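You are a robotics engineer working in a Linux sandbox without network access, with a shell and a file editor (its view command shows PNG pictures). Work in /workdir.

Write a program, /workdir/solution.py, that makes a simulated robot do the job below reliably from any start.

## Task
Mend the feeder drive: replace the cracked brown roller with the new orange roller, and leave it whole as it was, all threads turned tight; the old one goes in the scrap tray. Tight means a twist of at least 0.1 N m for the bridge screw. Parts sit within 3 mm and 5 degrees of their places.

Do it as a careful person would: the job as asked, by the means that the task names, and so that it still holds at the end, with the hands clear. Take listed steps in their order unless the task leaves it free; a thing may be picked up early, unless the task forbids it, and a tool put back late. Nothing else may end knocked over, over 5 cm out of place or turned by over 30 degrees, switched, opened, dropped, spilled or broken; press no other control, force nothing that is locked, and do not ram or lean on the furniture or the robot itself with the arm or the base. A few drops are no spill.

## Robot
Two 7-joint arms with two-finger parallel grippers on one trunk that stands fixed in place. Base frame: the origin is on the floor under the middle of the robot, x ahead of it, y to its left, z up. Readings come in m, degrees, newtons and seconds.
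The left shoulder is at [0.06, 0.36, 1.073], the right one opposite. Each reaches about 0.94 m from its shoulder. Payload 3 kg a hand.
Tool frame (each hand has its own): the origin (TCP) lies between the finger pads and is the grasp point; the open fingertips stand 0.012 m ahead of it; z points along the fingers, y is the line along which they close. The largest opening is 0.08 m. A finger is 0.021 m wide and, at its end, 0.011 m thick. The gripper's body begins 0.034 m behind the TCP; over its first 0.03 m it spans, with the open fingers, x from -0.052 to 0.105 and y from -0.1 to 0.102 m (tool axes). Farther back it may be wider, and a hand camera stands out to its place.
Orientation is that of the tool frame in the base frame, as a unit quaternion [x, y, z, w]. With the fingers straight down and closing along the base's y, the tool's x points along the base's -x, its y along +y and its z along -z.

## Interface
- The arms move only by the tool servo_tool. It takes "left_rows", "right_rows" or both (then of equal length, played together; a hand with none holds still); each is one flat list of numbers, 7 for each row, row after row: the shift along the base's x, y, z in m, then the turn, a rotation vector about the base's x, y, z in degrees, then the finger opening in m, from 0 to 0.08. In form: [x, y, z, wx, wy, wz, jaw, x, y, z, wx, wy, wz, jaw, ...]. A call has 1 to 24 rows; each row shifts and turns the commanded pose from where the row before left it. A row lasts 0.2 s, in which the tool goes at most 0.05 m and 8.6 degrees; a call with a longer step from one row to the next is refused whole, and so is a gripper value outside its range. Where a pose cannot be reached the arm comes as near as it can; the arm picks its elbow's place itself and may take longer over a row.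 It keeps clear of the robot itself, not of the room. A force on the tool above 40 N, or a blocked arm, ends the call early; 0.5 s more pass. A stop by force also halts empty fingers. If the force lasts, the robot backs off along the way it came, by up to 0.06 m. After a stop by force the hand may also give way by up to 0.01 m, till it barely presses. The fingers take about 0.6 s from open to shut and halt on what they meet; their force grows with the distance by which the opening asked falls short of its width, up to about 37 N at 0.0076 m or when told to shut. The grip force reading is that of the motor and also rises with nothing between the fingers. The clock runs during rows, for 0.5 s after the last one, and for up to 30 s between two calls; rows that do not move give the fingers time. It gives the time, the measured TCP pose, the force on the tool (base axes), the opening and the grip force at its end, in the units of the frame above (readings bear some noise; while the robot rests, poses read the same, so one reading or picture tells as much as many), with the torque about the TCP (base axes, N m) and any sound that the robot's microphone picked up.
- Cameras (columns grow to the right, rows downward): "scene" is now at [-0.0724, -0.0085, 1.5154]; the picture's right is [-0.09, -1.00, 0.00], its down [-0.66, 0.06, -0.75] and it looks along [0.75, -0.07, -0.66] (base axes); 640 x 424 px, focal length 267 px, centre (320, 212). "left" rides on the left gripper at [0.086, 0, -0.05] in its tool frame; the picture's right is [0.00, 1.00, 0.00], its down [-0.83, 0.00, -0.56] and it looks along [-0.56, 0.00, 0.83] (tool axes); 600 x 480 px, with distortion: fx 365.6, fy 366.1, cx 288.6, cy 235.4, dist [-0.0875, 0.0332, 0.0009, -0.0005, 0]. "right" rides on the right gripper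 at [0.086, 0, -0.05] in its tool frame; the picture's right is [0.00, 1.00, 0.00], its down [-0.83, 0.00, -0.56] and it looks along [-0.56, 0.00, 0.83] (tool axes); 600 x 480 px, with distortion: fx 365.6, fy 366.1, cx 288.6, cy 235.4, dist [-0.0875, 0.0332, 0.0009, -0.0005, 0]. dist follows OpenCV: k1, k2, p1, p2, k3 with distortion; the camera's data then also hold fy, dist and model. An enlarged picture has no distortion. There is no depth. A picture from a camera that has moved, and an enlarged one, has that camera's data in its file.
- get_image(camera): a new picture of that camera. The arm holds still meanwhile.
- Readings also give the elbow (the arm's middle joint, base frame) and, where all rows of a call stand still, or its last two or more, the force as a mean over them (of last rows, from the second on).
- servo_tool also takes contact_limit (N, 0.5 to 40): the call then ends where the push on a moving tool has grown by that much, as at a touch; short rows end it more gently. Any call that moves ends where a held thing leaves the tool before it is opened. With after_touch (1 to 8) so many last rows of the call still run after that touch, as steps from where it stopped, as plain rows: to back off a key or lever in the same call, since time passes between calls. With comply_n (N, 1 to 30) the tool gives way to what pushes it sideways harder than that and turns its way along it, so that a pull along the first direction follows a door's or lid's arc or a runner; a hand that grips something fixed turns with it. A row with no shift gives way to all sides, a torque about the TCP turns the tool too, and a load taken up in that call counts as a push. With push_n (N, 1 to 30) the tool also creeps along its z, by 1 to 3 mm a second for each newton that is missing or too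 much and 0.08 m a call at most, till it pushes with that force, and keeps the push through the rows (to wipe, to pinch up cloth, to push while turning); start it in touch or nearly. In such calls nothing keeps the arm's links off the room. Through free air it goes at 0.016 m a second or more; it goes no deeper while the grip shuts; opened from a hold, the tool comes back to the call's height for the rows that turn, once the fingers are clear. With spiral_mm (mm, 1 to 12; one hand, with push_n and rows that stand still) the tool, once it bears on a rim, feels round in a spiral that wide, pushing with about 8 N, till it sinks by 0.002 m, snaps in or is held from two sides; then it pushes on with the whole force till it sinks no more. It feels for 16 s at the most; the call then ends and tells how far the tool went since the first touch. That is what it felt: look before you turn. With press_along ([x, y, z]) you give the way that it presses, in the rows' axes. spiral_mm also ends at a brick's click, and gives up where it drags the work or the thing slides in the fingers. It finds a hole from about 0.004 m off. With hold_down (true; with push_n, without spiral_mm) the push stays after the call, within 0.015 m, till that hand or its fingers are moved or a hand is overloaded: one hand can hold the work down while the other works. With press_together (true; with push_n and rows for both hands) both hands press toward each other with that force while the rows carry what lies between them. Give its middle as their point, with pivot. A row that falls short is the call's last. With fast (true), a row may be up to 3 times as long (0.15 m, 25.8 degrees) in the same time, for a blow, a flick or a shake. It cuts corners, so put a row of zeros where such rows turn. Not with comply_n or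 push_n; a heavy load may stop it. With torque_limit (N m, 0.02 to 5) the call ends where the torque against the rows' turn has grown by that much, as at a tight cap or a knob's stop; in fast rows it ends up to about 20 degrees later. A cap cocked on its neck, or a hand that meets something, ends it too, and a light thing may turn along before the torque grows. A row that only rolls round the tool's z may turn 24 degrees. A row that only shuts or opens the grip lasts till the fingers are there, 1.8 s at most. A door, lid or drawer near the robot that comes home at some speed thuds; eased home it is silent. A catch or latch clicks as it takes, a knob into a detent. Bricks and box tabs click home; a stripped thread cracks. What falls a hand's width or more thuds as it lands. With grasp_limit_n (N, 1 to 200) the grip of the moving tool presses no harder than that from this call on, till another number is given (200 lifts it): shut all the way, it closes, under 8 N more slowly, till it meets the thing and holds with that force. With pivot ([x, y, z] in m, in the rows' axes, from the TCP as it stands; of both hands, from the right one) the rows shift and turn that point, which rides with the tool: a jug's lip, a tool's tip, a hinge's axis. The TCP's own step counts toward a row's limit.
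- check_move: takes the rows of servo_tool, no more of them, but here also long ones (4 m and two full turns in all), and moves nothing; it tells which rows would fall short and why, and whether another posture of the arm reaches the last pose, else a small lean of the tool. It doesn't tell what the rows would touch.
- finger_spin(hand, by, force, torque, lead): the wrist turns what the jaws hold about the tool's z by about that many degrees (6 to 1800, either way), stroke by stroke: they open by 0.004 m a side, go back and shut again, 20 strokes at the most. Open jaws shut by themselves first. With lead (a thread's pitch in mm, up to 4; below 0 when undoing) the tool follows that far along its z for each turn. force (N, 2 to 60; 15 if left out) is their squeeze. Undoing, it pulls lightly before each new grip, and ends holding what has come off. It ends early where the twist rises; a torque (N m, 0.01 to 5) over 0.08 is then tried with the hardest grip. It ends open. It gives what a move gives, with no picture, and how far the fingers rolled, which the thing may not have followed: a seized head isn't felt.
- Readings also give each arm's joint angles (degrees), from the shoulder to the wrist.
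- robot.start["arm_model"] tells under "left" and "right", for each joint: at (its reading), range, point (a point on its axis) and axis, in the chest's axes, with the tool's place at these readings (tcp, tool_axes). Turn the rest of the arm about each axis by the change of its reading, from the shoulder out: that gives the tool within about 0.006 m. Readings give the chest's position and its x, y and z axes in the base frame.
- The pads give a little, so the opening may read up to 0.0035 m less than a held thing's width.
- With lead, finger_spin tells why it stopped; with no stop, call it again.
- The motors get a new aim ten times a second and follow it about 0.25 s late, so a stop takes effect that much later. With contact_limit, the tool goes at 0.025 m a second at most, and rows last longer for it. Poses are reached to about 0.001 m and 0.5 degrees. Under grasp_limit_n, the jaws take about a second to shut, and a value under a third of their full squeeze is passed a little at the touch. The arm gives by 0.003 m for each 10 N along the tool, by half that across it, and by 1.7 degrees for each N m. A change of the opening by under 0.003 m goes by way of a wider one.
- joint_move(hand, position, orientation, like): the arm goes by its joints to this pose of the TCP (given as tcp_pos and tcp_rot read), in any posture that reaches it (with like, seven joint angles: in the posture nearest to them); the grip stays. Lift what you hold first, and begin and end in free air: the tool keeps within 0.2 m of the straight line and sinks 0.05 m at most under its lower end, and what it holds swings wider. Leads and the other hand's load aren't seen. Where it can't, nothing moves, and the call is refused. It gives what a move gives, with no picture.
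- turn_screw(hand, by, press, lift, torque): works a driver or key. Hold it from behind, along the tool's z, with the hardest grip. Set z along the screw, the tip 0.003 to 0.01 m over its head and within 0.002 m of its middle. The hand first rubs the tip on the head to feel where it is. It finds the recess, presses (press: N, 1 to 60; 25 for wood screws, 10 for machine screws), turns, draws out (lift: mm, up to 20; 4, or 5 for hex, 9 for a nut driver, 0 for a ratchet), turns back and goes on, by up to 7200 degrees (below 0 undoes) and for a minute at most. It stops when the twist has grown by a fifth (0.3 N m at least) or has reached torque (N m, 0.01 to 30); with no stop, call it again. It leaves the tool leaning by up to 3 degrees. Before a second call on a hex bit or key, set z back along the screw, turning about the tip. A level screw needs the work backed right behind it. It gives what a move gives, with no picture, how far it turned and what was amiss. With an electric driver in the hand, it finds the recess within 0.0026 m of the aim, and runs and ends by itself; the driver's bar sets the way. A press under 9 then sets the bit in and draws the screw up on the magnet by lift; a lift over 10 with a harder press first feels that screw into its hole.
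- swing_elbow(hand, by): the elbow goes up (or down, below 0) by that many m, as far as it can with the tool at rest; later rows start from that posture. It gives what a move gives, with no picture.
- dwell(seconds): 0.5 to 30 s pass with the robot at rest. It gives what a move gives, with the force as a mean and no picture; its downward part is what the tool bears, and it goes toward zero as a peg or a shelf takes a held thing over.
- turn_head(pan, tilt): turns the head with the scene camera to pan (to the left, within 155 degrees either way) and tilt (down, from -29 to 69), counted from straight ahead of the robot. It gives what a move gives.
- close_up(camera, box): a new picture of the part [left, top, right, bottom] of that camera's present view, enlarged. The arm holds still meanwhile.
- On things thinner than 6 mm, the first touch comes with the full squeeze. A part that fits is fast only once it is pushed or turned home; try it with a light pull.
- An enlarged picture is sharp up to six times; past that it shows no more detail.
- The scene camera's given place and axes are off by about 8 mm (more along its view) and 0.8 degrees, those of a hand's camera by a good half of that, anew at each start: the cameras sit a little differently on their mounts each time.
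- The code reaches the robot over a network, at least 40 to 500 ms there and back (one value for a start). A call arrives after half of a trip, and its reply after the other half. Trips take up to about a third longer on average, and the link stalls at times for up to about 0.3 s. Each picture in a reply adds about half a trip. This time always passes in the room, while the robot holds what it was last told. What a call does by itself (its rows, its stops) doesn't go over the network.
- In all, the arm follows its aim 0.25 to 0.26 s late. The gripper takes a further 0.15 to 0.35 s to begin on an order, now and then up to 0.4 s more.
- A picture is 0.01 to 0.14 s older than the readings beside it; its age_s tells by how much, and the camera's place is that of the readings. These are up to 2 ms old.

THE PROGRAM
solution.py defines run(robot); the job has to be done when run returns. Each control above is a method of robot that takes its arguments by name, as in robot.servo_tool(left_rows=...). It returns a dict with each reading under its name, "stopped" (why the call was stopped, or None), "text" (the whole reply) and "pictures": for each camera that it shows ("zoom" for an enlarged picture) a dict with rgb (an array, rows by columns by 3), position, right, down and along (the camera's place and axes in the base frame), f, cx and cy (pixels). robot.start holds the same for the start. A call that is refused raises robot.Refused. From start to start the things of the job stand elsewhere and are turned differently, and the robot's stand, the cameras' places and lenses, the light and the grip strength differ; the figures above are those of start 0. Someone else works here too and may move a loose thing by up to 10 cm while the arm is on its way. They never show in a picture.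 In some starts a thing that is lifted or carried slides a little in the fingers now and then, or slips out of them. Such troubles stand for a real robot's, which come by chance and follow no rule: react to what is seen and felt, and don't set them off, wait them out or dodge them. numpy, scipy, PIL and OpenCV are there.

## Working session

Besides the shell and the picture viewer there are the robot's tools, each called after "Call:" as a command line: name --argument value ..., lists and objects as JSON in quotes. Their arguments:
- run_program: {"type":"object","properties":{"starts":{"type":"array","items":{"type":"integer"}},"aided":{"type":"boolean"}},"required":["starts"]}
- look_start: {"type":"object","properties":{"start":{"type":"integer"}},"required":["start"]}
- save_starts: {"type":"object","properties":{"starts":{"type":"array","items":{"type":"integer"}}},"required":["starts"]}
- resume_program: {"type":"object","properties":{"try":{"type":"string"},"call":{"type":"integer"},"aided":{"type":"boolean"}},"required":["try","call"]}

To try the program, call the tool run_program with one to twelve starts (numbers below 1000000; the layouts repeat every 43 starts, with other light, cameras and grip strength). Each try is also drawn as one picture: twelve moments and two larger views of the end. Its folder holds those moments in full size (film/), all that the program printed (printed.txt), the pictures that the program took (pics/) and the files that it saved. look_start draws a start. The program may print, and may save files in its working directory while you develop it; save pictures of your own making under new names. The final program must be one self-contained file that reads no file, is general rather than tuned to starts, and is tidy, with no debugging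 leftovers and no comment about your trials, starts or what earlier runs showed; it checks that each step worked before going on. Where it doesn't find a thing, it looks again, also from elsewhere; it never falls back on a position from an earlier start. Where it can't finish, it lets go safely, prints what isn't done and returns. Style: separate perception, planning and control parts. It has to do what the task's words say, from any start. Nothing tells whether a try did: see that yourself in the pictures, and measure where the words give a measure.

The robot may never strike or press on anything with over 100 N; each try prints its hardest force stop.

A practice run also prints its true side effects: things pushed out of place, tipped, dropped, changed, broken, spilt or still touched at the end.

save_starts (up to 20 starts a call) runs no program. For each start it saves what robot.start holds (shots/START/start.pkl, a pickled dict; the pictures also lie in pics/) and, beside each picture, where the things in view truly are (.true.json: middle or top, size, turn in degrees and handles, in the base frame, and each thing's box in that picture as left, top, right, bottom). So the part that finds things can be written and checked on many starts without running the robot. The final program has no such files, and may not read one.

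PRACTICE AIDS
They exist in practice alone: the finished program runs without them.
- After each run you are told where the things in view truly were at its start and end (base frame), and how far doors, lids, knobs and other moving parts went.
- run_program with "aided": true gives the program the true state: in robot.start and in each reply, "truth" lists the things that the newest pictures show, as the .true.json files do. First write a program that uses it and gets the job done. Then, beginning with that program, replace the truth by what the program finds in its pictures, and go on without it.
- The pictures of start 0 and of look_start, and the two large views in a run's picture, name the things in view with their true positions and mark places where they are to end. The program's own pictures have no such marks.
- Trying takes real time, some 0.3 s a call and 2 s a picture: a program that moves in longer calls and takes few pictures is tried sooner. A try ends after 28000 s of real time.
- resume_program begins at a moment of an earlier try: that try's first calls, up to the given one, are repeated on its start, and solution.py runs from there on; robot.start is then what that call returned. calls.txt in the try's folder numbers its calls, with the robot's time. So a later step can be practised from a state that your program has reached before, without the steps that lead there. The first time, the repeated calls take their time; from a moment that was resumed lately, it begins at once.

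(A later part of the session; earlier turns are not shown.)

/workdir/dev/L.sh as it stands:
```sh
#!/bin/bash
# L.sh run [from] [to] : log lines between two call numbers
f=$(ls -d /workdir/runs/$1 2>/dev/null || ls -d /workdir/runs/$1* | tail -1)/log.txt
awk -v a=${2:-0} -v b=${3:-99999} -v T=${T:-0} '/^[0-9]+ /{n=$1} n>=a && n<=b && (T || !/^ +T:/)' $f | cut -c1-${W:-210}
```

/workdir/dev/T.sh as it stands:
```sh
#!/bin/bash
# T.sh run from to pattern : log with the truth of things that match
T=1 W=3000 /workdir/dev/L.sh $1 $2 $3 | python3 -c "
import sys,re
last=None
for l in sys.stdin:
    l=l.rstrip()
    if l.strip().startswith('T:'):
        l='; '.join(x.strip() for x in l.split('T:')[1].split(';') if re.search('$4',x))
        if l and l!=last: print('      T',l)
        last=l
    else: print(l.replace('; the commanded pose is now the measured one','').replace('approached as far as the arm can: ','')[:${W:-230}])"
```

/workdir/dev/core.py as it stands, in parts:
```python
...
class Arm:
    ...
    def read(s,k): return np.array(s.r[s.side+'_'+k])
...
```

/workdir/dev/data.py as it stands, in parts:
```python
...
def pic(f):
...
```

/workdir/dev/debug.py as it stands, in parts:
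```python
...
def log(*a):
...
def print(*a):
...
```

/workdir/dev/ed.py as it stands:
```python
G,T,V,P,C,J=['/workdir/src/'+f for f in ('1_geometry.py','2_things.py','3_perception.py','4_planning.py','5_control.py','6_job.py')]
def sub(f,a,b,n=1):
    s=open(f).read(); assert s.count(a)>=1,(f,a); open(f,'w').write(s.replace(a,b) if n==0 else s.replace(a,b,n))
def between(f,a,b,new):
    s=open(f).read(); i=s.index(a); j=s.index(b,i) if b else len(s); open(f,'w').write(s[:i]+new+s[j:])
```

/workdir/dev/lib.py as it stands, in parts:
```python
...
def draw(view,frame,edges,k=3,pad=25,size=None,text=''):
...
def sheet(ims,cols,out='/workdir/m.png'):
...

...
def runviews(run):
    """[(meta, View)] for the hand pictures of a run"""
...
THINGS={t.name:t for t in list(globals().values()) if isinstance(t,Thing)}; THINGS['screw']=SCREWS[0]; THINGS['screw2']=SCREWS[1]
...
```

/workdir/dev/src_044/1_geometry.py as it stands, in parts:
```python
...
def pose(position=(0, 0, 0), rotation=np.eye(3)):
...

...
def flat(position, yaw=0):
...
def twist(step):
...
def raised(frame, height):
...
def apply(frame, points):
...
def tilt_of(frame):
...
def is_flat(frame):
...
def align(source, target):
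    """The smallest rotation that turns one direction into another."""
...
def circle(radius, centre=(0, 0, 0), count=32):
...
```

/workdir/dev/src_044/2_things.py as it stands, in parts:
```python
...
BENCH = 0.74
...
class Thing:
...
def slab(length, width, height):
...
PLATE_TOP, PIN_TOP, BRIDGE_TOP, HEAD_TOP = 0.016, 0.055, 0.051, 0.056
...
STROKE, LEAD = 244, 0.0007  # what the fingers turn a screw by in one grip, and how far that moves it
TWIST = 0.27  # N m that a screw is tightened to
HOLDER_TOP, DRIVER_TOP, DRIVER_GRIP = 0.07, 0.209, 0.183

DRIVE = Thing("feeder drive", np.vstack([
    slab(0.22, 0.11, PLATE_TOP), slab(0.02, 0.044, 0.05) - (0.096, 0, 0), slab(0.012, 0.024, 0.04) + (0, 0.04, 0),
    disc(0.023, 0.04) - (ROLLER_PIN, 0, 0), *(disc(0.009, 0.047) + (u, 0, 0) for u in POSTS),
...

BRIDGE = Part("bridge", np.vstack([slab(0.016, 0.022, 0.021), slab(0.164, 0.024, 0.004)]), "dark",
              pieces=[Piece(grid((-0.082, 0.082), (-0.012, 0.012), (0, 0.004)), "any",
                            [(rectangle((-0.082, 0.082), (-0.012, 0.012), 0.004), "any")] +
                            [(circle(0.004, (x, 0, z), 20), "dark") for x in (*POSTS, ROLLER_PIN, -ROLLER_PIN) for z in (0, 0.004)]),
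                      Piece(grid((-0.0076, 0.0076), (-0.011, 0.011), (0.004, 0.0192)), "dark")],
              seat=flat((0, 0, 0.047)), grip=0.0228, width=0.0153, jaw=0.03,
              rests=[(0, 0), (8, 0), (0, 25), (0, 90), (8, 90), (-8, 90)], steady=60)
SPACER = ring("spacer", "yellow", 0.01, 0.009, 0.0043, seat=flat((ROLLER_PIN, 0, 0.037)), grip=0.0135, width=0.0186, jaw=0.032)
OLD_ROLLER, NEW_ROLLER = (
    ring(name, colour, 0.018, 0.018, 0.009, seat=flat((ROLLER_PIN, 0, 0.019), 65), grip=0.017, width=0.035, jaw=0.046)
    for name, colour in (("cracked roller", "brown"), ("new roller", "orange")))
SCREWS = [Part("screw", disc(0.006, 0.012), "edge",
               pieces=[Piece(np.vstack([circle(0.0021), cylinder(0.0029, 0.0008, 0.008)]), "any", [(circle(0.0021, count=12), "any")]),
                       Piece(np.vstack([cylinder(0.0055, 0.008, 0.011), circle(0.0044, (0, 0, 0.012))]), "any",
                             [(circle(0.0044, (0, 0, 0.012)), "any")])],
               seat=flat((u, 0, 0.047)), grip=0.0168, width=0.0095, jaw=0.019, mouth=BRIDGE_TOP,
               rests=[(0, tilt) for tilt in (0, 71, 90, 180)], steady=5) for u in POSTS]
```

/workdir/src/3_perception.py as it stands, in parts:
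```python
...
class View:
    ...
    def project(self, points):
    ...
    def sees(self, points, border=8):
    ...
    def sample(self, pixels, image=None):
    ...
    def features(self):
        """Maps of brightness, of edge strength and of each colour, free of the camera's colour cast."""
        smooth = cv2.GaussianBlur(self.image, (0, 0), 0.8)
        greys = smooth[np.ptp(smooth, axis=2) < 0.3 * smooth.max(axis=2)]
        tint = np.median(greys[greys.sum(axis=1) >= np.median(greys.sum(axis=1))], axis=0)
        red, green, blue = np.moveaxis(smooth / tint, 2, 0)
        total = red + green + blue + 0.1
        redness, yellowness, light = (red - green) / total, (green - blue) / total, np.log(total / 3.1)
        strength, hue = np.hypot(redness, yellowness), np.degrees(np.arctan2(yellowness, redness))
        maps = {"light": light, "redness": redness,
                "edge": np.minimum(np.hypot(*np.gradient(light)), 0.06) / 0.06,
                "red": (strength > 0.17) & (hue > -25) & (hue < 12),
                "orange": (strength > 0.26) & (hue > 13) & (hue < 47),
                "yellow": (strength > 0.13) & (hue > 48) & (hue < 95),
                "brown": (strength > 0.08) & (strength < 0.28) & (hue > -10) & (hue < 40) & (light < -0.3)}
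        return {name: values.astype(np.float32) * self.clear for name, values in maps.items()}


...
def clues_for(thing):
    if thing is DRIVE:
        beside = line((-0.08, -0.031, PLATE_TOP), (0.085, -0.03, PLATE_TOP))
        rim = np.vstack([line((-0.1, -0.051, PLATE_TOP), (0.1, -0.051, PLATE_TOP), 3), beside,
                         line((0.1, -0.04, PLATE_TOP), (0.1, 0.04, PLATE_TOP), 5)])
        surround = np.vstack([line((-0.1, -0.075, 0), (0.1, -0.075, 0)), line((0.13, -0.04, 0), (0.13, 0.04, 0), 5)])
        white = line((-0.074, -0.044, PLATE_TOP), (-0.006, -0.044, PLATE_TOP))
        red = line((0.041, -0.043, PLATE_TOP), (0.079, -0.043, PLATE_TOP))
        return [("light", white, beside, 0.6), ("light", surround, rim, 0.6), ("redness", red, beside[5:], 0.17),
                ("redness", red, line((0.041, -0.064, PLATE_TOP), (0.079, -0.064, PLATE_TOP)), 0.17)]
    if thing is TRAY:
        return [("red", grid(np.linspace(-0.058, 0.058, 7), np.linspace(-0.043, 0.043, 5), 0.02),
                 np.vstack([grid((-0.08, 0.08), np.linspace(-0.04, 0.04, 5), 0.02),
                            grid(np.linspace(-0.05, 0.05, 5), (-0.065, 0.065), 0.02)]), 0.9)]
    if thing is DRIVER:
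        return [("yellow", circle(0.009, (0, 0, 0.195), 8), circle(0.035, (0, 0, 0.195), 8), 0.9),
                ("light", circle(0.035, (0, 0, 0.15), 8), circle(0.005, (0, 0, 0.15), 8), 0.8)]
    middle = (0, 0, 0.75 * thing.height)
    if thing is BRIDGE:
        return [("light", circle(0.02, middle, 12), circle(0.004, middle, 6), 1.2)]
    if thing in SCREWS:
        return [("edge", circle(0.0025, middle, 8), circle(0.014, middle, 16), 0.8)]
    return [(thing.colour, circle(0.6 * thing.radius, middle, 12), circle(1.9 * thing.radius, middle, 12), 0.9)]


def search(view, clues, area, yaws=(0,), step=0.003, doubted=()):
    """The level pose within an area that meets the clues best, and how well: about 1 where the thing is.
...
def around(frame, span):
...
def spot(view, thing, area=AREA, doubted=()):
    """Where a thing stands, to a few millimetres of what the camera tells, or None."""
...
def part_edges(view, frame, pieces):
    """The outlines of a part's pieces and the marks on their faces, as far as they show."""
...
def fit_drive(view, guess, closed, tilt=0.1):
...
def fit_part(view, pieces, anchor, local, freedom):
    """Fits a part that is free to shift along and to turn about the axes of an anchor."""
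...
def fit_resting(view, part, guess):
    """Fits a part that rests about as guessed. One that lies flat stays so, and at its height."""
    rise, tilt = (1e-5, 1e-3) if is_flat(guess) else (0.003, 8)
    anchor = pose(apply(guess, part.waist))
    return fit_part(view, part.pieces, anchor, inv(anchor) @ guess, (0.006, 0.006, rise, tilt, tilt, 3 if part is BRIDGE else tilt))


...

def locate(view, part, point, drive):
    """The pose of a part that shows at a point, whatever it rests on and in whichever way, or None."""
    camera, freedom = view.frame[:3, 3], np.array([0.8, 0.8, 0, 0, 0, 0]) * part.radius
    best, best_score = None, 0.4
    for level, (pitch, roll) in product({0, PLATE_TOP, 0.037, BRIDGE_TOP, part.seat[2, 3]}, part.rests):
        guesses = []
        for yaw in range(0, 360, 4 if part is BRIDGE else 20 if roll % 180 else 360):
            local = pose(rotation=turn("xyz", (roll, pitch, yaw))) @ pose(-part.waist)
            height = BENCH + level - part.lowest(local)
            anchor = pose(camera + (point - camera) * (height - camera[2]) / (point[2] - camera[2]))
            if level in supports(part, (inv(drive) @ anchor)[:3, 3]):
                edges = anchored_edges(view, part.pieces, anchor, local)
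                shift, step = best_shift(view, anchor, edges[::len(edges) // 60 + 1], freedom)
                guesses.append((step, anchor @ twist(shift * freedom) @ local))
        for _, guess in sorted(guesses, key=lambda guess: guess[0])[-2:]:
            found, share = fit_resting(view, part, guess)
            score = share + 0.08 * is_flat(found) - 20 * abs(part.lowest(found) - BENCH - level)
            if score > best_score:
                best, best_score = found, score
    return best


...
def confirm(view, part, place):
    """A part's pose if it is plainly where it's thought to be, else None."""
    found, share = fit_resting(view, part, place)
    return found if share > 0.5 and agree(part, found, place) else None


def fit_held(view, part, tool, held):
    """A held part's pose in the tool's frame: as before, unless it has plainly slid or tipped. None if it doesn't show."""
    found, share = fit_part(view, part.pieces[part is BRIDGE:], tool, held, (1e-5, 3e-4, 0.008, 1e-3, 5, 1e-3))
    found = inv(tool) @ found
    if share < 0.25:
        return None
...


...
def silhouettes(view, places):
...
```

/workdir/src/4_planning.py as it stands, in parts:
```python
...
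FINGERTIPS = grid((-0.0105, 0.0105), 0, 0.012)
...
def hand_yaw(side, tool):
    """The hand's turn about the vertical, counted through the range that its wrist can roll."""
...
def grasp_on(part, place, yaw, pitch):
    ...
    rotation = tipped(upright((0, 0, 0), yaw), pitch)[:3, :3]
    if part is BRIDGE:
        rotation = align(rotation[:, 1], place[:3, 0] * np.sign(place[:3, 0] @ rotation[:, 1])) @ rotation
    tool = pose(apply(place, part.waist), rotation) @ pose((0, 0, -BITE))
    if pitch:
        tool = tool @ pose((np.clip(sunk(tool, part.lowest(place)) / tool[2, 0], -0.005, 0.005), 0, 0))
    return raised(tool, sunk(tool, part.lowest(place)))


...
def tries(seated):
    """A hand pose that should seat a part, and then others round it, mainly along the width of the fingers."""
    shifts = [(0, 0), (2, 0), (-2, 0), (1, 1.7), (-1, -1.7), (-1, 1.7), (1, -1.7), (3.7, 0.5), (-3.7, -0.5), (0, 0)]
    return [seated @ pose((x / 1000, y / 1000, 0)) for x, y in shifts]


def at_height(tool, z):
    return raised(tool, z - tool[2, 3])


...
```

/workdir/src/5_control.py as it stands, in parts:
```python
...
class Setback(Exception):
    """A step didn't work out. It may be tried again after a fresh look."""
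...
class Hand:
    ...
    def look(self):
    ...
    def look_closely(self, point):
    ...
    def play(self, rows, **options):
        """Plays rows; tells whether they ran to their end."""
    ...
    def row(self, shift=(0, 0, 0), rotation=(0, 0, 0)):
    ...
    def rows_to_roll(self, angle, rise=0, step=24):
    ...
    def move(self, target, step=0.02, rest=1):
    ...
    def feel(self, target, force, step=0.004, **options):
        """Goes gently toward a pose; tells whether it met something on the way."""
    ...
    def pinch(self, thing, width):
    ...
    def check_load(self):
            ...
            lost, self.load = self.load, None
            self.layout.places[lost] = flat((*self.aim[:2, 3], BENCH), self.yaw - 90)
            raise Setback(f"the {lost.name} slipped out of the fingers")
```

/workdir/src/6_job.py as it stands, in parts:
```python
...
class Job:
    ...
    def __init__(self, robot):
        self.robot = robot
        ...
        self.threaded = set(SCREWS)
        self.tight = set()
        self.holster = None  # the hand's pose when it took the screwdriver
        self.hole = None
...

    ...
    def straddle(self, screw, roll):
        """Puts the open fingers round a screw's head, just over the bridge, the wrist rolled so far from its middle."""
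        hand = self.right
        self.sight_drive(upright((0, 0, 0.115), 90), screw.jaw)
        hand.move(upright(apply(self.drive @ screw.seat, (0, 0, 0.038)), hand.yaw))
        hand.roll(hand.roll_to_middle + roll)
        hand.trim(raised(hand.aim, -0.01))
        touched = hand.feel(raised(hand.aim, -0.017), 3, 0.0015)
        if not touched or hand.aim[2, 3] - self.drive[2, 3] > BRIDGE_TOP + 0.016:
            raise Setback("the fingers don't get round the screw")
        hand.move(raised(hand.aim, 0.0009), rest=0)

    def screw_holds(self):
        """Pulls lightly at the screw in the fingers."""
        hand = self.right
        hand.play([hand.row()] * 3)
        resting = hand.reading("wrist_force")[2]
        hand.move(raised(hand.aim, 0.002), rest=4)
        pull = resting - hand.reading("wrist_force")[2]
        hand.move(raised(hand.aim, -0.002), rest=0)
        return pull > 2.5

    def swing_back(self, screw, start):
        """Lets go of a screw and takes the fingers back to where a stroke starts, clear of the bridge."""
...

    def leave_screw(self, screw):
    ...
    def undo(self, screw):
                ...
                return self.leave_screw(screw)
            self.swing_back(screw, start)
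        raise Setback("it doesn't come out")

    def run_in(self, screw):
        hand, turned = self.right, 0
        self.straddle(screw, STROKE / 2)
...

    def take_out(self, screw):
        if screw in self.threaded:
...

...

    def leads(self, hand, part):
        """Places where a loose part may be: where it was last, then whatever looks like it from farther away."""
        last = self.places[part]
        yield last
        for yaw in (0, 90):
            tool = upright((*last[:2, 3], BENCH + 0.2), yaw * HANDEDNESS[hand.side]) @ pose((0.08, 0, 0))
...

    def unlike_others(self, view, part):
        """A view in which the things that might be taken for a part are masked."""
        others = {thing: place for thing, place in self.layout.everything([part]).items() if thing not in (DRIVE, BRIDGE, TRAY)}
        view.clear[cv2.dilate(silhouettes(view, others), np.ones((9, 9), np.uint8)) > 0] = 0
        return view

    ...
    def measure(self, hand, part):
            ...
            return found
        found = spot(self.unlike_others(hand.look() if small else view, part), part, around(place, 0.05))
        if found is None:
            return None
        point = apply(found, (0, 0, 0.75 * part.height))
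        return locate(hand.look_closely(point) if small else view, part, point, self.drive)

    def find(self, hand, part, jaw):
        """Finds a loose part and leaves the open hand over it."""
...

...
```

```bash
cd /workdir; for s in 3 4; do n=$(grep "===== .* put on the new roller" runs/046_start$s/log.txt | cut -d' ' -f2); W=150 dev/T.sh 046_start$s $((n+1)) $((n+28)) 'rollern|basef' | grep -v fit_drive; done; W=170 dev/T.sh 046_start3 326 340 screwb
```

```text
178 r pick_up.find.travel t382 [ 729.7 -215.   806.4] y-60/0.2 F [0.4, -0.3, -0.2] Mz -0.01 g 0.0561
179 r pick_up.find.travel t383 [ 729.8 -215.1  806.6] y-60/0.1 F [-0.5, -0.4, -0.6] Mz 0.01 g 0.0561
180 get_image right pick_up.find.measure
      T basef [676, 45, 767] -40.0/0; rollern [733, -215, 749] 180.0/0
      fit fit_part [ 731.8 -214.2  750.5] y0.0/0.0 q0.88 d [ 3.8  1.8 -0. ]
      fit fit_part [ 731.8 -214.2  750.5] y0.0/0.0 q0.88 d [ 0. -0. -0.]
181 r put_on.pick_up.travel t386 [ 734.3 -213.   781.7] y-60/0.3 F [0.4, -0.3, -1.3] Mz 0.03 g 0.0561
182 r put_on.pick_up.feel t388 [ 731.5 -214.8  756. ] y-60/0.3 F [-0.2, 0.8, -0.2] Mz -0.03 g 0.0561
183 r put_on.pick_up.grip t389 [ 731.7 -214.6  756.3] y-60/0.3 F [0.0, -0.5, -0.5] Mz 0.0 g 0.0349
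184 r put_on.pick_up.move t390 [ 733.  -213.8  768.3] y-60/0.3 F [-0.3, 0.5, 0.2] Mz 0.01 g 0.0349
185 r put_on.sight_drive.travel t396 [699.9   1.7 829.3] y95/0.1 F [-0.2, 0.5, 0.4] Mz 0.04 g 0.0349
186 r put_on.sight_drive.travel t398 [697.4  29.8 823.3] y115/0.3 F [1.0, 0.1, -0.4] Mz -0.01 g 0.0349
187 get_image right put_on.sight_drive
      T basef [676, 45, 767] -40.0/0; rollern [695, 32, 816] -5.0/0
      fit fit_part [697.3  30.4 824.3] y-65.1/179.6 q0.48 d [-0.  -0.8 -0.9]
      fit fit_part [697.3  30.4 824.3] y-65.1/179.6 q0.51 d [-0. -0.  0.]
188 r put_on.move t400 [692.2  31.  815.1] y114/0.5 F [-0.4, -0.2, -0.1] Mz -0.01 g 0.0349
189 r put_on.move t400 [693.3  30.2 815.7] y114/0.4 F [-0.2, 0.8, -0.7] Mz 0.01 g 0.0349
190 r put_on.feel t402 [694.6  30.4 810.4] y114/0.4 F [0.4, -0.9, 0.2] Mz -0.01 g 0.0349 stopped in row 4 (right hand): touch
191 r put_on.feel t403 [693.8  29.8 815.5] y114/0.4 F [0.9, 0.0, 0.0] Mz 0.04 g 0.0349
192 r put_on.move t404 [695.   29.4 814.7] y114/0.3 F [0.8, 0.7, 0.2] Mz -0.01 g 0.0349
193 r put_on.move t405 [695.1  29.5 814.8] y115/0.3 F [0.2, 0.2, -1.4] Mz 0.01 g 0.0349
194 r put_on.feel t407 [694.8  28.8 809. ] y115/0.3 F [-1.7, -1.0, 0.1] Mz -0.01 g 0.0349 stopped in row 5 (right hand): touch
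195 r put_on.feel t408 [694.8  29.2 815.6] y115/0.3 F [1.5, 0.8, -1.1] Mz 0.0 g 0.0349
196 r put_on.move t409 [693.7  31.8 816.2] y114/0.5 F [-0.5, 0.1, -0.1] Mz 0.0 g 0.0349
197 r put_on.move t410 [692.3  33.8 815.6] y115/0.3 F [-1.3, -0.3, 0.3] Mz -0.01 g 0.0349
198 r put_on.feel t412 [693.2  32.5 810.8] y115/0.3 F [0.6, 0.6, 0.3] Mz 0.01 g 0.0349 stopped in row 4 (right hand): touch
199 r put_on.feel t413 [692.8  33.3 815.4] y115/0.4 F [-0.6, 0.0, 0.4] Mz 0.01 g 0.0349
200 r put_on.move t414 [692.   28.8 814.8] y115/0.4 F [0.0, -0.4, -0.5] Mz -0.01 g 0.0349
201 r put_on.move t415 [692.   28.8 814.6] y114/0.4 F [0.4, 0.2, -1.6] Mz 0.03 g 0.0349
202 r put_on.feel t419 [692.9  27.7 775.8] y114/0.4 F [0.1, 0.9, -0.1] Mz -0.01 g 0.0349 stopped in row 15 (right hand): touch
203 r put_on.grip t420 [692.9  27.7 775.7] y114/0.4 F [0.4, -0.1, 0.2] Mz 0.01 g 0.046
204 r put_on.move t422 [694.1  28.8 814.2] y114/0.4 F [-0.1, -0.4, -0.5] Mz -0.04 g 0.046
===== 204 put on the spacer
205 r pick_up.find.travel t425 [ 737.7 -167.   800.7] y60/0.1 F [-0.8, 0.9, -0.3] Mz 0.0 g 0.0424
167 r pick_up.find.travel t379 [ 657.6 -394.1  807. ] y15/0.4 F [0.3, -0.7, -0.5] Mz 0.01 g 0.0558
168 get_image right pick_up.find.measure
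      T basef [666, -47, 767] -86.0/0; rollern [674, -397, 749] 113.0/0
      fit fit_part [ 661.6 -398.5  750.5] y0.0/0.0 q0.11 d [ 1.6 -4.5 -0. ]
      fit fit_part [ 668.4 -398.   750.5] y0.0/0.0 q0.14 d [6.8 0.6 0. ]
      search orange [ 662. -400.  740.] y0 q0.84
      locate new roller (array([ 672.8, -397.8,  749.9]), 'y120/1 q0.99')
169 r pick_up.find.travel t384 [ 672.3 -396.7  808.2] y15/0.3 F [0.4, 0.0, 0.3] Mz 0.01 g 0.0558
170 get_image right pick_up.find.measure
      fit fit_part [ 673.1 -398.1  751.4] y0.0/0.0 q0.84 d [ 0.4 -0.3 -0. ]
      fit fit_part [ 673.1 -398.1  751.4] y0.0/0.0 q0.84 d [ 0.  0. -0.]
171 r put_on.pick_up.travel t386 [ 673.8 -395.7  782.7] y15/0.3 F [0.5, 0.0, -0.4] Mz 0.01 g 0.0558
172 r put_on.pick_up.feel t389 [ 672.9 -396.6  756.6] y15/0.3 F [-0.1, -0.3, -0.6] Mz -0.01 g 0.0558
173 r put_on.pick_up.grip t391 [ 672.8 -396.6  756.4] y15/0.3 F [0.5, -1.1, -0.6] Mz 0.02 g 0.0346
174 r put_on.pick_up.move t392 [ 673.8 -397.3  768.5] y15/0.3 F [-0.3, 0.0, -0.9] Mz -0.02 g 0.0346
175 r put_on.sight_drive.travel t398 [665.9 -70.5 822.1] y68/1.2 F [-0.5, -0.7, 0.1] Mz 0.01 g 0.0346
176 r put_on.sight_drive.travel t399 [665.9 -70.7 822.4] y68/1.2 F [-0.4, -0.6, -0.5] Mz -0.04 g 0.0346
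177 get_image right put_on.sight_drive
      T basef [666, -47, 767] -86.0/0; rollern [667, -70, 814] 166.0/1
      fit fit_part [664.8 -69.9 820.7] y-111.8/179.0 q0.72 d [0.  1.3 1.8]
      fit fit_part [664.9 -70.  820.7] y-111.8/179.0 q0.72 d [ 0. -0. -0.]
178 r put_on.move t401 [665.8 -68.7 814.9] y68/1.2 F [-0.2, 0.0, 0.5] Mz 0.02 g 0.0346
179 r put_on.move t402 [665.4 -68.9 813.8] y68/0.8 F [0.4, -0.2, 0.3] Mz 0.0 g 0.0346
180 r put_on.feel t403 [665.6 -67.4 811.6] y68/0.8 F [0.2, 0.9, 0.8] Mz 0.0 g 0.0346 stopped in row 3 (right hand): touch
181 r put_on.feel t404 [666.1 -68.2 815.4] y68/0.8 F [-1.0, 0.4, -0.5] Mz -0.01 g 0.0346
182 r put_on.move t406 [663.8 -73.7 813.9] y68/0.8 F [-0.3, -0.3, 0.1] Mz 0.0 g 0.0346
183 r put_on.move t407 [663.5 -69.5 813.9] y68/1.5 F [0.4, -0.2, -0.2] Mz 0.0 g 0.0346
184 r put_on.feel t408 [663.5 -69.4 811.6] y68/1.5 F [-1.6, 0.6, 0.1] Mz 0.01 g 0.0346 stopped in row 3 (right hand): touch
185 r put_on.feel t409 [664.  -68.8 814.5] y68/1.5 F [0.5, 0.4, -0.8] Mz 0.0 g 0.0346
186 r put_on.move t410 [665.8 -69.4 816.5] y68/0.9 F [-0.4, 0.2, -0.4] Mz 0.01 g 0.0346
187 r put_on.move t411 [666.1 -67.1 813.1] y68/0.8 F [0.4, -0.3, -0.7] Mz 0.04 g 0.0346
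188 r put_on.feel t413 [666.  -66.1 810.9] y68/0.8 F [-0.4, 0.3, 0.0] Mz -0.01 g 0.0346 stopped in row 3 (right hand): touch
189 r put_on.feel t414 [666.7 -67.2 815. ] y68/0.8 F [0.0, 0.1, -1.1] Mz 0.0 g 0.0346
190 r put_on.move t415 [663.4 -69.6 814.2] y68/0.6 F [0.6, -0.2, -0.2] Mz 0.0 g 0.0346
191 r put_on.move t416 [662.2 -69.  815.7] y68/1.5 F [0.4, 1.0, -1.9] Mz 0.0 g 0.0346
192 r put_on.feel t418 [660.8 -67.3 812.4] y68/1.5 F [-0.3, -0.7, 2.0] Mz -0.02 g 0.0346 stopped in row 4 (right hand): touch
193 r put_on.feel t419 [661.9 -69.  813. ] y68/1.5 F [-0.5, -0.6, -0.2] Mz 0.0 g 0.0346
194 r put_on.move t420 [667.1 -69.1 814.7] y68/0.9 F [1.0, -0.2, -0.3] Mz 0.01 g 0.0346
326 r run_in.swing_back.grip t653 [624.2  89.2 804.2] y-26/0.3 F [-0.8, 0.6, 0.3] Mz 0.04 g 0.0186
327 r put_in.run_in.swing_back t656 [625.5  88.7 804.6] y218/0.3 F [0.3, 0.5, 0.4] Mz -0.03 g 0.0186
328 r put_in.run_in.grip t658 [626.1  87.4 805.1] y218/0.3 F [-1.5, 1.5, -0.9] Mz 0.03 g 0.0097
329 r put_in.run_in t661 [624.4  89.2 803.7] y-26/0.6 F [-6.5, -3.0, 2.8] Mz -0.01 g 0.0097
      T screwb [625, 88, 792] -142.0/0; screwb [731, -3, 789] 20.0/0
330 r run_in.swing_back.grip t663 [624.4  89.2 803.8] y-26/0.7 F [0.4, 0.8, 0.9] Mz 0.0 g 0.0187
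331 r put_in.run_in.swing_back t666 [624.8  88.2 804.7] y219/0.2 F [0.9, 0.2, 0.4] Mz -0.02 g 0.0187
332 r put_in.run_in.grip t668 [624.7  88.3 804.7] y218/0.2 F [0.1, 1.2, -0.1] Mz 0.02 g 0.01
333 r put_in.run_in t671 [623.6  89.1 804. ] y-26/0.1 F [-3.9, -2.6, 2.2] Mz -0.03 g 0.01
      T screwb [625, 89, 791] -24.0/0; screwb [731, -3, 789] 19.0/0
334 r run_in.swing_back.grip t673 [623.6  89.1 804. ] y-26/0.1 F [-0.8, 0.4, -0.1] Mz 0.01 g 0.0185
335 r put_in.run_in.swing_back t677 [626.5  88.9 804.4] y219/0.1 F [-0.7, 1.0, 2.3] Mz -0.01 g 0.0184
336 r put_in.run_in.grip t678 [626.6  88.8 804.8] y219/0.3 F [-1.1, -0.4, -0.2] Mz -0.03 g 0.0131 stopped in row 1 (right hand): the force on the tool passed its limit at
!!! Trying to put in the second screw: the fingers missed the screw
337 l recover.withdraw.grip t679 [ 450.3  449.  1077.8] y-0/0.2 F [-0.3, -0.7, 0.4] Mz -0.04 g 0.0456
338 r recover.withdraw.grip t681 [626.5  89.2 804.9] y219/0.2 F [0.3, 0.3, 0.4] Mz 0.03 g 0.0227
339 r recover.withdraw.move t683 [625.8  88.1 853. ] y219/0.2 F [-0.6, -0.2, -0.4] Mz -0.02 g 0.0227
340 r straddle.sight_drive.travel t688 [678.3  43.4 853.1] y49/0.1 F [-1.2, -0.1, -0.6] Mz 0.0 g 0.019
```

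```bash
cd /workdir; cat > dev/t27.py <<'EOF'
# held estimators against where the hand ended when the part was seated
exec(open('/workdir/dev/lib.py').read())
import re
rows={}
for run in sum((sorted(glob.glob('/workdir/runs/%s*'%r)) for r in sys.argv[1:]),[]):
  L=open(run+'/log.txt').read().split('\n')
  for m,v in runviews(run.split('/')[-1]):
    if 'put_on.sight' in m['who'] and m['load']:
        part=THINGS[m['load']]
        i=next(k for k,l in enumerate(L) if l.startswith('%d get_image'%m['n']))
        end=next((l for l in L[i+1:] if 'put_on.grip' in l or l.startswith('!!!') or 'get_image' in l),'!!!')
        if 'grip' not in end: continue
        S=np.array([float(x) for x in re.search(r'\[(.*?)\]',end).group(1).split()])/1e3
        drive=fit_drive(v,m['places']['feeder drive'],'bridge' in m['stack'])
        if drive is None: continue
        seat=min([s.seat for s in SCREWS],key=lambda s:norm((drive@s)[:2,3]-S[:2])) if part in SCREWS else part.seat
        true=(inv(pose(S,m['aim'][:3,:3]))@drive@seat)[:3,3]
        E=[m['held'][:3,3]-true]
        for fr in ((0.008, 1e-5, 0.008, 1e-3, 1e-3, 1e-3),(0.008, 1e-5, 1e-6, 1e-3, 1e-3, 1e-3),(0.008, .003, 1e-6, 1e-3, 1e-3, 1e-3)):
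            F,q=fit_part(v,part.pieces,m['aim'],m['held'],fr); E.append(np.r_[(inv(m['aim'])@F)[:3,3]-true,q/1e3])
        rows.setdefault(m['load'],[]).append(np.concatenate(E)*1e3)
np.set_printoptions(precision=1,linewidth=200)
for k,r in rows.items():
    r=np.array(r); print(k,len(r)); print(' mean',r.mean(0)); print(' std ',r.std(0))
    for a in (3,7): print(' mix rms',[round(float(np.sqrt(np.mean((w*r[:,a]+(1-w)*r[:,0])**2))),2) for w in (0,.33,.5,.67,1)])
EOF
python3 dev/t27.py 039 044 046
```

```text
new roller 17
 mean [ 0.8 -0.2  0.4  1.2 -0.2  0.4  0.8  1.3 -0.2  0.4  0.7  1.2 -0.2  0.4  0.7]
 std  [1.7 1.  1.4 1.2 1.  1.  0.2 1.9 1.  1.4 0.2 1.8 0.8 1.4 0.2]
 mix rms [1.91, 1.76, 1.71, 1.68, 1.68]
 mix rms [1.91, 1.9, 1.95, 2.03, 2.27]
spacer 17
 mean [-0.1  0.4  0.5  1.9  0.4 -0.3  0.8  0.7  0.4  0.5  0.7  0.8  0.4  0.5  0.8]
 std  [1.1 0.7 1.1 1.1 0.7 1.  0.1 1.  0.7 1.1 0.2 1.1 0.7 1.1 0.2]
 mix rms [1.07, 1.18, 1.38, 1.64, 2.23]
 mix rms [1.07, 0.98, 1.0, 1.06, 1.29]
bridge 13
 mean [-0.3 -0.   0.5  0.  -0.   0.2  0.4 -0.3 -0.   0.5  0.4 -0.3  0.1  0.5  0.4]
 std  [1.2 0.6 1.  0.9 0.6 1.1 0.1 1.1 0.6 1.  0.1 1.1 0.6 1.  0.1]
 mix rms [1.25, 0.98, 0.9, 0.86, 0.94]
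 mix rms [1.25, 1.14, 1.1, 1.09, 1.11]
screw 12
 mean [-0.3  0.3 -0.7  1.3  0.3 -2.5  0.6 -0.2  0.3 -0.7  0.6 -0.1  0.3 -0.7  0.6]
 std  [2.1 0.9 1.  3.5 0.9 4.1 0.2 1.8 0.9 1.  0.2 1.8 0.8 1.  0.1]
 mix rms [2.09, 2.02, 2.3, 2.72, 3.75]
 mix rms [2.09, 1.96, 1.91, 1.87, 1.84]
```

```bash
cd /workdir; cat > /tmp/p.py <<'EOF'
exec(open('/workdir/dev/ed.py').read())
sub(V,'''    found, share = fit_part(view, part.pieces[part is BRIDGE:], tool, held, (1e-5, 3e-4, 0.008, 1e-3, 5, 1e-3))
''','''    pieces, tilt = (part.pieces[1:], 1e-3) if part is BRIDGE else (part.pieces, 5)
    found, share = fit_part(view, pieces, tool, held, (1e-5, 3e-4, 0.008, 1e-3, tilt, 1e-3))
''')
between(P,"    shifts = [(0, 0), (2, 0)","def at_height",'''    shifts = [0.0019 * np.array([i + j / 2, 0.87 * j, 0]) for i in range(-3, 4) for j in (-1, 0, 1)]
    return [seated @ pose(shift) for shift in sorted(shifts, key=lambda shift: norm(shift * (1, 1.6, 0)))[:15]]


''')
between(J,"        hand = self.right\n        hand.play([hand.row()] * 3)","    def swing_back",'''        hand, start = self.right, self.right.aim
        holds = hand.feel(raised(start, 0.004), 3, 0.001)
        hand.move(start, rest=0)
        return holds

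''')
sub(J,"            self.swing_back(screw, start)\n        raise Setback(\"it doesn't come out\")","            self.swing_back(screw, raised(start, LEAD * min(strokes, 2)))\n        raise Setback(\"it doesn't come out\")")
between(J,"        hand, turned = self.right, 0","    def take_out",'''        hand = self.right
        self.straddle(screw, STROKE / 2)
        start = raised(hand.aim, LEAD / 2)
        for _ in range(14):
            self.swing_back(screw, raised(start, LEAD * np.clip((THREAD - self.turned[screw]) / STROKE, 0, 2)))
            hand.pinch(screw.name, screw.width)
            hand.play(hand.rows_to_roll(-STROKE, -LEAD), torque_limit=0.11)
            stroke = hand_yaw("right", start) - hand.yaw
            self.turned[screw] += stroke
            if self.turned[screw] > THREAD + 700 or (self.turned[screw] > THREAD and stroke < 100):
                break
        holds = self.screw_holds()
        self.leave_screw(screw)
        if not holds:
            self.turned[screw] = 0
            raise Setback("it doesn't take its thread")
        self.threaded.add(screw)

''')
sub(J,"        self.tight = set()\n","        self.turned = dict.fromkeys(SCREWS, 0)  # how far the fingers have run each screw in\n        self.tight = set()\n")
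sub(T,"TWIST = 0.27","THREAD = 1200  # what a screw takes at the least before its head comes down on the bridge\nTWIST = 0.27")
sub(V,'''    rise, tilt = (1e-5, 1e-3) if is_flat(guess) else (0.003, 8)
    anchor = pose(apply(guess, part.waist))
    return fit_part(view, part.pieces, anchor, inv(anchor) @ guess, (0.006, 0.006, rise, tilt, tilt, 3 if part is BRIDGE else tilt))
''','''    anchor, rise, tilt = pose(apply(guess, part.waist)), 0.003, 8
    local = inv(anchor) @ guess
    if is_flat(guess):
        local, rise, tilt = pose(rotation=align(guess[:3, 2], (0, 0, np.sign(guess[2, 2])))) @ local, 1e-5, 1e-3
    return fit_part(view, part.pieces, anchor, local, (0.006, 0.006, rise, tilt, tilt, 3 if part is BRIDGE else tilt))
''')
EOF
python3 /tmp/p.py; cat > dev/t28.py <<'EOF'
exec(open('/workdir/dev/lib.py').read())
ims=[]
for run in sorted(glob.glob('/workdir/runs/040*'))+['x/044_start10']:
  for m,v in runviews(run.split('/')[-1]):
    t=[t for t in m['truth'] or [] if t['name']=='steel bridge']
    if t and m['aim'][2,3]>.92 and 'bridge' not in m['stack'] and not m['load']:
        t=t[0]; F=pose(t['centre']); ims.append(draw(v,F,np.c_[circle(.1,count=4),np.zeros((4,6))],size=(330,250),pad=5,text='%s %d z%.0f t%d'%(run[-7:],m['n'],t['centre'][2]*1e3-740,t['tilt']))); break
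print(len(ims)); sheet(ims,4)
EOF
python3 dev/t28.py
```

```text
11
```

View /workdir/m.png

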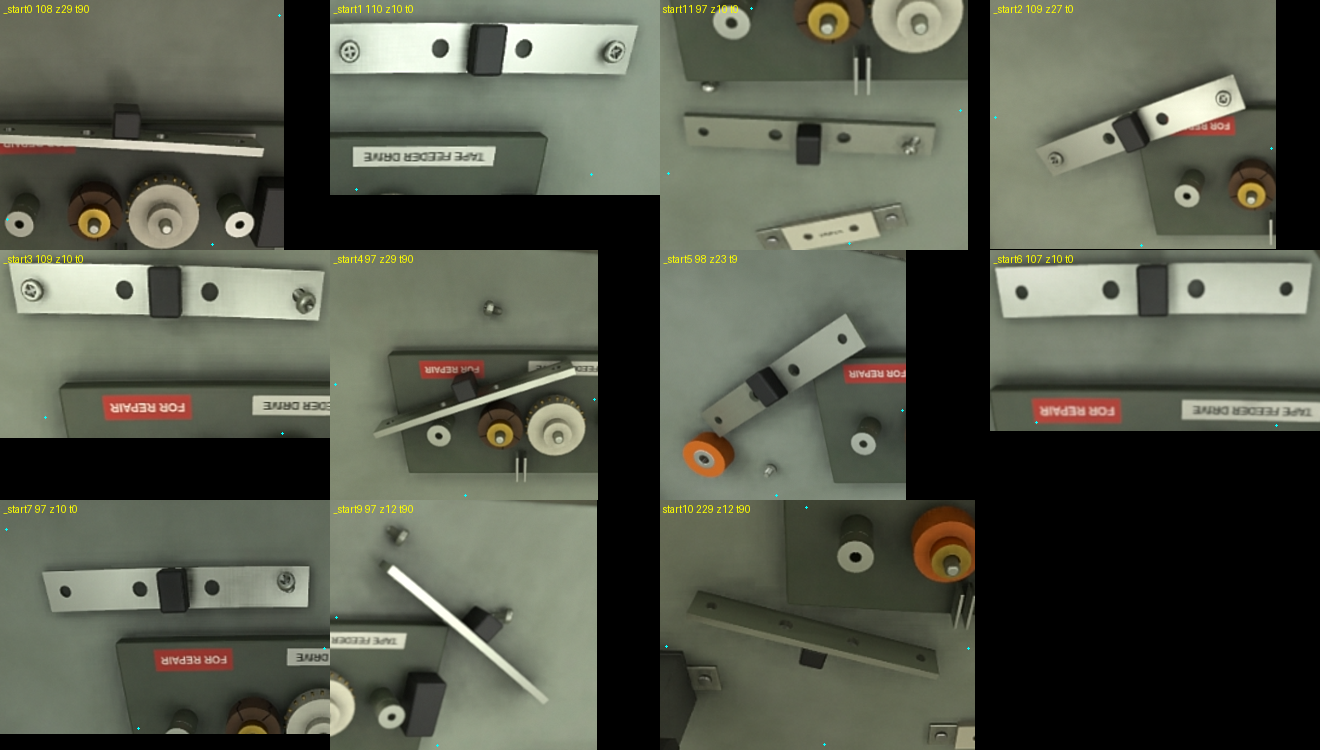

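```bash
cd /workdir; cat > dev/t29.py <<'EOF'
exec(open('/workdir/dev/lib.py').read())
def at(v,p,img): return v.sample(v.project(np.array([[p]],float)),cv2.blur(img,(5,5)))[0,0]
ims=[]
for run in sorted(glob.glob('/workdir/runs/040*'))+['x/044_start10']:
  for m,v in runviews(run.split('/')[-1]):
    t=[t for t in m['truth'] or [] if t['name']=='steel bridge']
    if t and m['aim'][2,3]>.92 and 'bridge' not in m['stack'] and not m['load']:
        t=t[0]; D=m['places']['feeder drive']; f=v.features
        smooth = cv2.GaussianBlur(v.image, (0, 0), 1.2); r,g,b=np.moveaxis(smooth,2,0)
        mag=np.log((r+b+6)/(2*g+6)); mag-=np.median(mag[v.clear>0])
        out=np.clip(np.dstack([mag/.15,-f['light']/1.5,np.minimum(mag/.1,-f['light'])]),0,1)*255*v.clear[...,None]
        ims.append(Image.fromarray(np.clip(np.minimum(mag/.12,-f['light']/.9),0,1).__mul__(255).astype(np.uint8)).resize((300,240)))
        d=ImageDraw.Draw(ims[-1]); u,w=v.project(np.array(t['centre']))/2; d.ellipse([u-20,w-20,u+20,w+20],outline=200)
        break
sheet(ims,4)
EOF
python3 dev/t29.py
```

```text
(no output)
```

View /workdir/m.png

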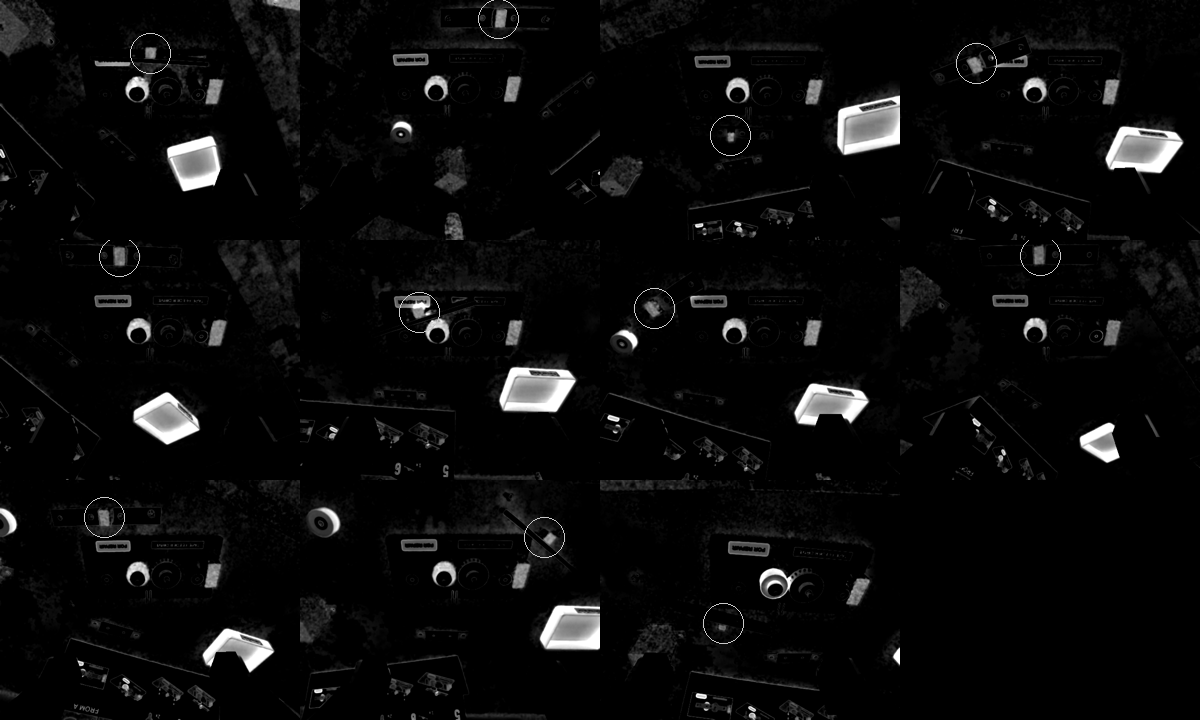

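```bash
cd /workdir; cat > /tmp/p.py <<'EOF'
exec(open('/workdir/dev/ed.py').read())
sub(V,'''                "red": (strength''','''                "black": np.clip(-light, 0, 1) * np.clip((redness - yellowness) / 0.07, 0.2, 1) * (redness < 0.09),
                "red": (strength''')
sub(V,'''[("light", circle(0.02, middle, 12), circle(0.004, middle, 6), 1.2)]''','''[("black", circle(0.003, middle, 6), circle(0.02, middle, 12), 0.7)]''')
EOF
python3 /tmp/p.py; cat > dev/t25.py <<'EOF'
# locate dropped things in hand views:  t25.py kind runs... 
exec(open('/workdir/dev/lib.py').read())
import time,os
from multiprocessing import Pool
TN={'steel bridge':BRIDGE,'brass spacer':SPACER,'cracked brown roller':OLD_ROLLER,'new orange roller':NEW_ROLLER,'bridge screw':SCREWS[0]}
cases=[]; seen=set()
for run in sum((sorted(glob.glob('/workdir/runs/%s*'%r)) for r in sys.argv[2:]),[]):
  for m,v in runviews(run.split('/')[-1]):
    if 'sight' in m['who'] or 'calib' in m['who'] or 'survey' in m['who'] or 'tip' in m['who'] or 'driver' in m['who']: continue
    T=[t for t in m['truth'] or [] if t['name'] in TN and norm(np.array(t['centre'][:2])-m['aim'][:2,3])<.03 and m['aim'][2,3]<.88]
    for t in T:
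        key=(run,t['name'],t['tilt'],'zoom' in v.file,round(hand_yaw('right',m['aim'])/40))
        if key not in seen and sys.argv[1] in t['name'] and (sys.argv[1]!='screw' or 'zoom' in v.file) and v.sees(np.array([t['centre']]),30)[0]: cases.append((run[14:],m,v,t)); seen.add(key)
def one(i):
    run,m,v,t=cases[i]; part=TN[t['name']]; c=np.array(t['centre']); t0=time.time()
    T,q=search(v,clues_for(part),around(pose(c),.012 if 'zoom' in v.file else .03),(0,),.002)
    F=locate(v,part,apply(T,(0,0,.75*part.height)),m['places']['feeder drive'])
    name='%s %d%s z%.0f t%d'%(run[:3]+run[9:],m['n'],'z'*('zoom' in v.file),c[2]*1e3-740,t['tilt'])
    if F is None: F=T; s=name+' q%.2f NONE BAD'%q
    else:
        q2=fit_resting(v,part,F)[1]; mid=(0,0,part.height/2)
        tilt=tilt_of(F); tt=t['tilt'] if part in (BRIDGE,SCREWS[0]) else min(t['tilt'],180-t['tilt']); tilt=tilt if part in (BRIDGE,SCREWS[0]) else min(tilt,180-tilt)
        e=(apply(F,mid)-c)*1e3
        s='%s>%.0f q%.2f/%.2f %s %.0fs %s'%(name,tilt,q,q2,np.round(e).astype(int),time.time()-t0,'BAD' if abs(tt-tilt)>10 or norm(e)>4.5 else '')
    return s,draw(v,F,part_edges(v,F,part.pieces),size=(300,200) if part is BRIDGE else (200,200),text=s)
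with Pool() as p: R=p.map(one,range(len(cases)))
bad=[r for r in R if 'BAD' in r[0]]
for s,_ in (R if os.environ.get('A') else bad): print(s)
print(len(bad),'of',len(R))
sheet([im for s,im in (bad+[r for r in R if 'BAD' not in r[0]])[:int(os.environ.get("N",8))]],4)
EOF
OMP_NUM_THREADS=1 A=1 python3 dev/t25.py steel 040 044_start10
```

```text
0400 110 z29 t90>90 q0.41/0.60 [ 1 -1 -2] 18s 
0400 112 z29 t90>87 q0.31/0.55 [1 0 0] 14s 
0401 112 z10 t0>0 q0.56/0.60 [-1  0  0] 8s 
0401 114 z10 t0>0 q0.53/0.63 [ 0 -1  1] 11s 
04011 99 z10 t0>0 q0.48/0.68 [ 1 -1  1] 8s 
04011 101 z10 t0>1 q0.55/0.79 [ 0 -1  1] 8s 
0402 111 z27 t0>1 q0.50/0.55 [-1  0  0] 15s 
0402 113 z27 t0>1 q0.52/0.65 [0 1 0] 14s 
0403 111 z10 t0>0 q0.56/0.63 [ 0 -1  1] 8s 
0403 113 z10 t0>0 q0.49/0.64 [-1  0  0] 9s 
0404 99 z29 t90>90 q0.97/0.45 [-2  1 -2] 10s 
0404 101 z29 t90>90 q0.59/0.45 [-1  0 -2] 8s 
0405 100 z23 t9>9 q0.63/0.76 [0 0 0] 7s 
0405 102 z23 t9>9 q0.55/0.66 [ 0 -1 -1] 7s 
0406 109 z10 t0>0 q0.51/0.58 [0 2 1] 10s 
0406 111 z10 t0>0 q0.30/0.66 [1 0 0] 7s 
0407 99 z10 t0>0 q0.50/0.70 [0 0 1] 9s 
0407 101 z10 t0>1 q0.55/0.65 [0 0 1] 9s 
0409 99 z12 t90>90 q0.48/0.65 [-1  0 -3] 8s 
0409 101 z12 t90>86 q0.54/0.67 [-3 -2  5] 12s BAD
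04410 217 z10 t0>0 q0.38/0.64 [ 0 -1  0] 15s 
04410 239 z12 t90>90 q0.50/0.51 [ 1 -1 -1] 9s 
04410 241 z12 t90>93 q0.37/0.53 [-15   5  -1] 9s BAD
2 of 23
```

View /workdir/m.png

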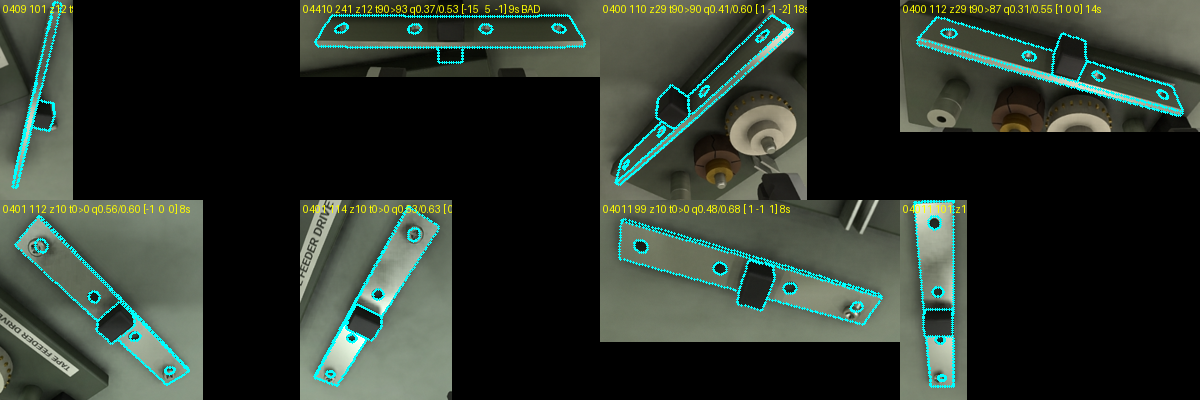

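```bash
cd /workdir; cat > /tmp/p.py <<'EOF'
exec(open('/workdir/dev/ed.py').read())
sub(V,"circle(0.02, middle, 12), 0.7)]","circle(0.02, middle, 12), 0.5)]")
sub(V,'''def locate(view, part, point, drive):''','''def knob_shows(view, part, place):
    """From 0 to 1, how black the picture is where the bridge's knob would be."""
    pixels = view.project(apply(place, circle(0.003, part.waist, 6)))
    return view.sample(pixels[None], view.features["black"]).mean() if part is BRIDGE else 0


def locate(view, part, point, drive):''')
sub(V,"                guesses.append((step, anchor @ twist(shift * freedom) @ local))\n","                guess = anchor @ twist(shift * freedom) @ local\n                guesses.append((step * (1 + knob_shows(view, part, guess)), guess))\n")
sub(V,"score = share + 0.08 * is_flat(found) - 20 *","score = share + 0.08 * is_flat(found) + 0.3 * knob_shows(view, part, found) - 20 *")
sub(V,"share > 0.5 and agree","share > 0.42 and agree")
sub(T,'rests=[(0, 0), (8, 0), (0, 25),','rests=[(0, 0), (8, 0), (17, 0), (0, 25),')
sub(T,'slab(0.164, 0.024, 0.004)]), "dark",','slab(0.164, 0.024, 0.004)]), "black",')
sub(T,"DRIVE = Thing(","BLOCK = Thing(\"black block\", slab(0.02, 0.044, 0.05) - (0.096, 0, 0))\nDRIVE = Thing(")
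sub(T,"slab(0.22, 0.11, PLATE_TOP), slab(0.02, 0.044, 0.05) - (0.096, 0, 0), ","slab(0.22, 0.11, PLATE_TOP), BLOCK.top, ")
sub(P,'''    if pitch:
        tool = tool @ pose(''','''    if part is BRIDGE:
        tool = pose(place[:3, 2] * max(0, 0.0085 - apply(inv(place) @ tool, FINGERTIPS)[:, 2].min())) @ tool
    elif pitch:
        tool = tool @ pose(''')
sub(C,'''            self.layout.places[lost] = flat((*self.aim[:2, 3], BENCH), self.yaw - 90)
''','')
sub(J,'''        last = self.places[part]
        yield last
''','''        if part in self.places:
            yield last
''')
sub(J,"def leads(self, hand, part):","def leads(self, hand, part, last):")
sub(J,'''        last = self.places[part]
        for place in self.leads(hand, part):''','''        last = self.places.get(part, flat((*hand.aim[:2, 3], BENCH)))
        for place in self.leads(hand, part, last):''')
sub(J,'''        view.clear[cv2.dilate(silhouettes(view, others)''','''        view.clear[cv2.dilate(silhouettes(view, {BLOCK: self.drive, **others})''')
between(J,"        found = spot(self.unlike_others(hand.look() if small","    def find(",'''        found = spot(self.unlike_others(hand.look() if small else view, part), part, around(place, 0.05))
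        point = apply(place, part.waist) if found is None else apply(found, (0, 0, 0.75 * part.height))
        return locate(hand.look_closely(point) if small else view, part, point, self.drive)

''')
EOF
python3 /tmp/p.py; OMP_NUM_THREADS=1 python3 dev/t25.py steel 040 044_start10; for k in spacer roller; do OMP_NUM_THREADS=1 python3 dev/t25.py $k 040 042; done
```

```text
0409 101 z12 t90>86 q0.76/0.67 [-3 -2  5] 15s BAD
04410 241 z12 t90>93 q0.52/0.53 [-15   5  -1] 12s BAD
2 of 23
04011 125 z9 t0>0 q1.09/0.58 [ 1  1 -5] 1s BAD
0405 126 z26 t90>76 q1.00/0.71 [2 0 1] 3s BAD
2 of 22
0400 142 z18 t90 q0.85 NONE BAD
0400 144 z18 t90>90 q0.76/0.47 [16 14  0] 2s BAD
0403 134 z28 t0 q0.71 NONE BAD
0403 136 z28 t0 q0.82 NONE BAD
4 of 18
```

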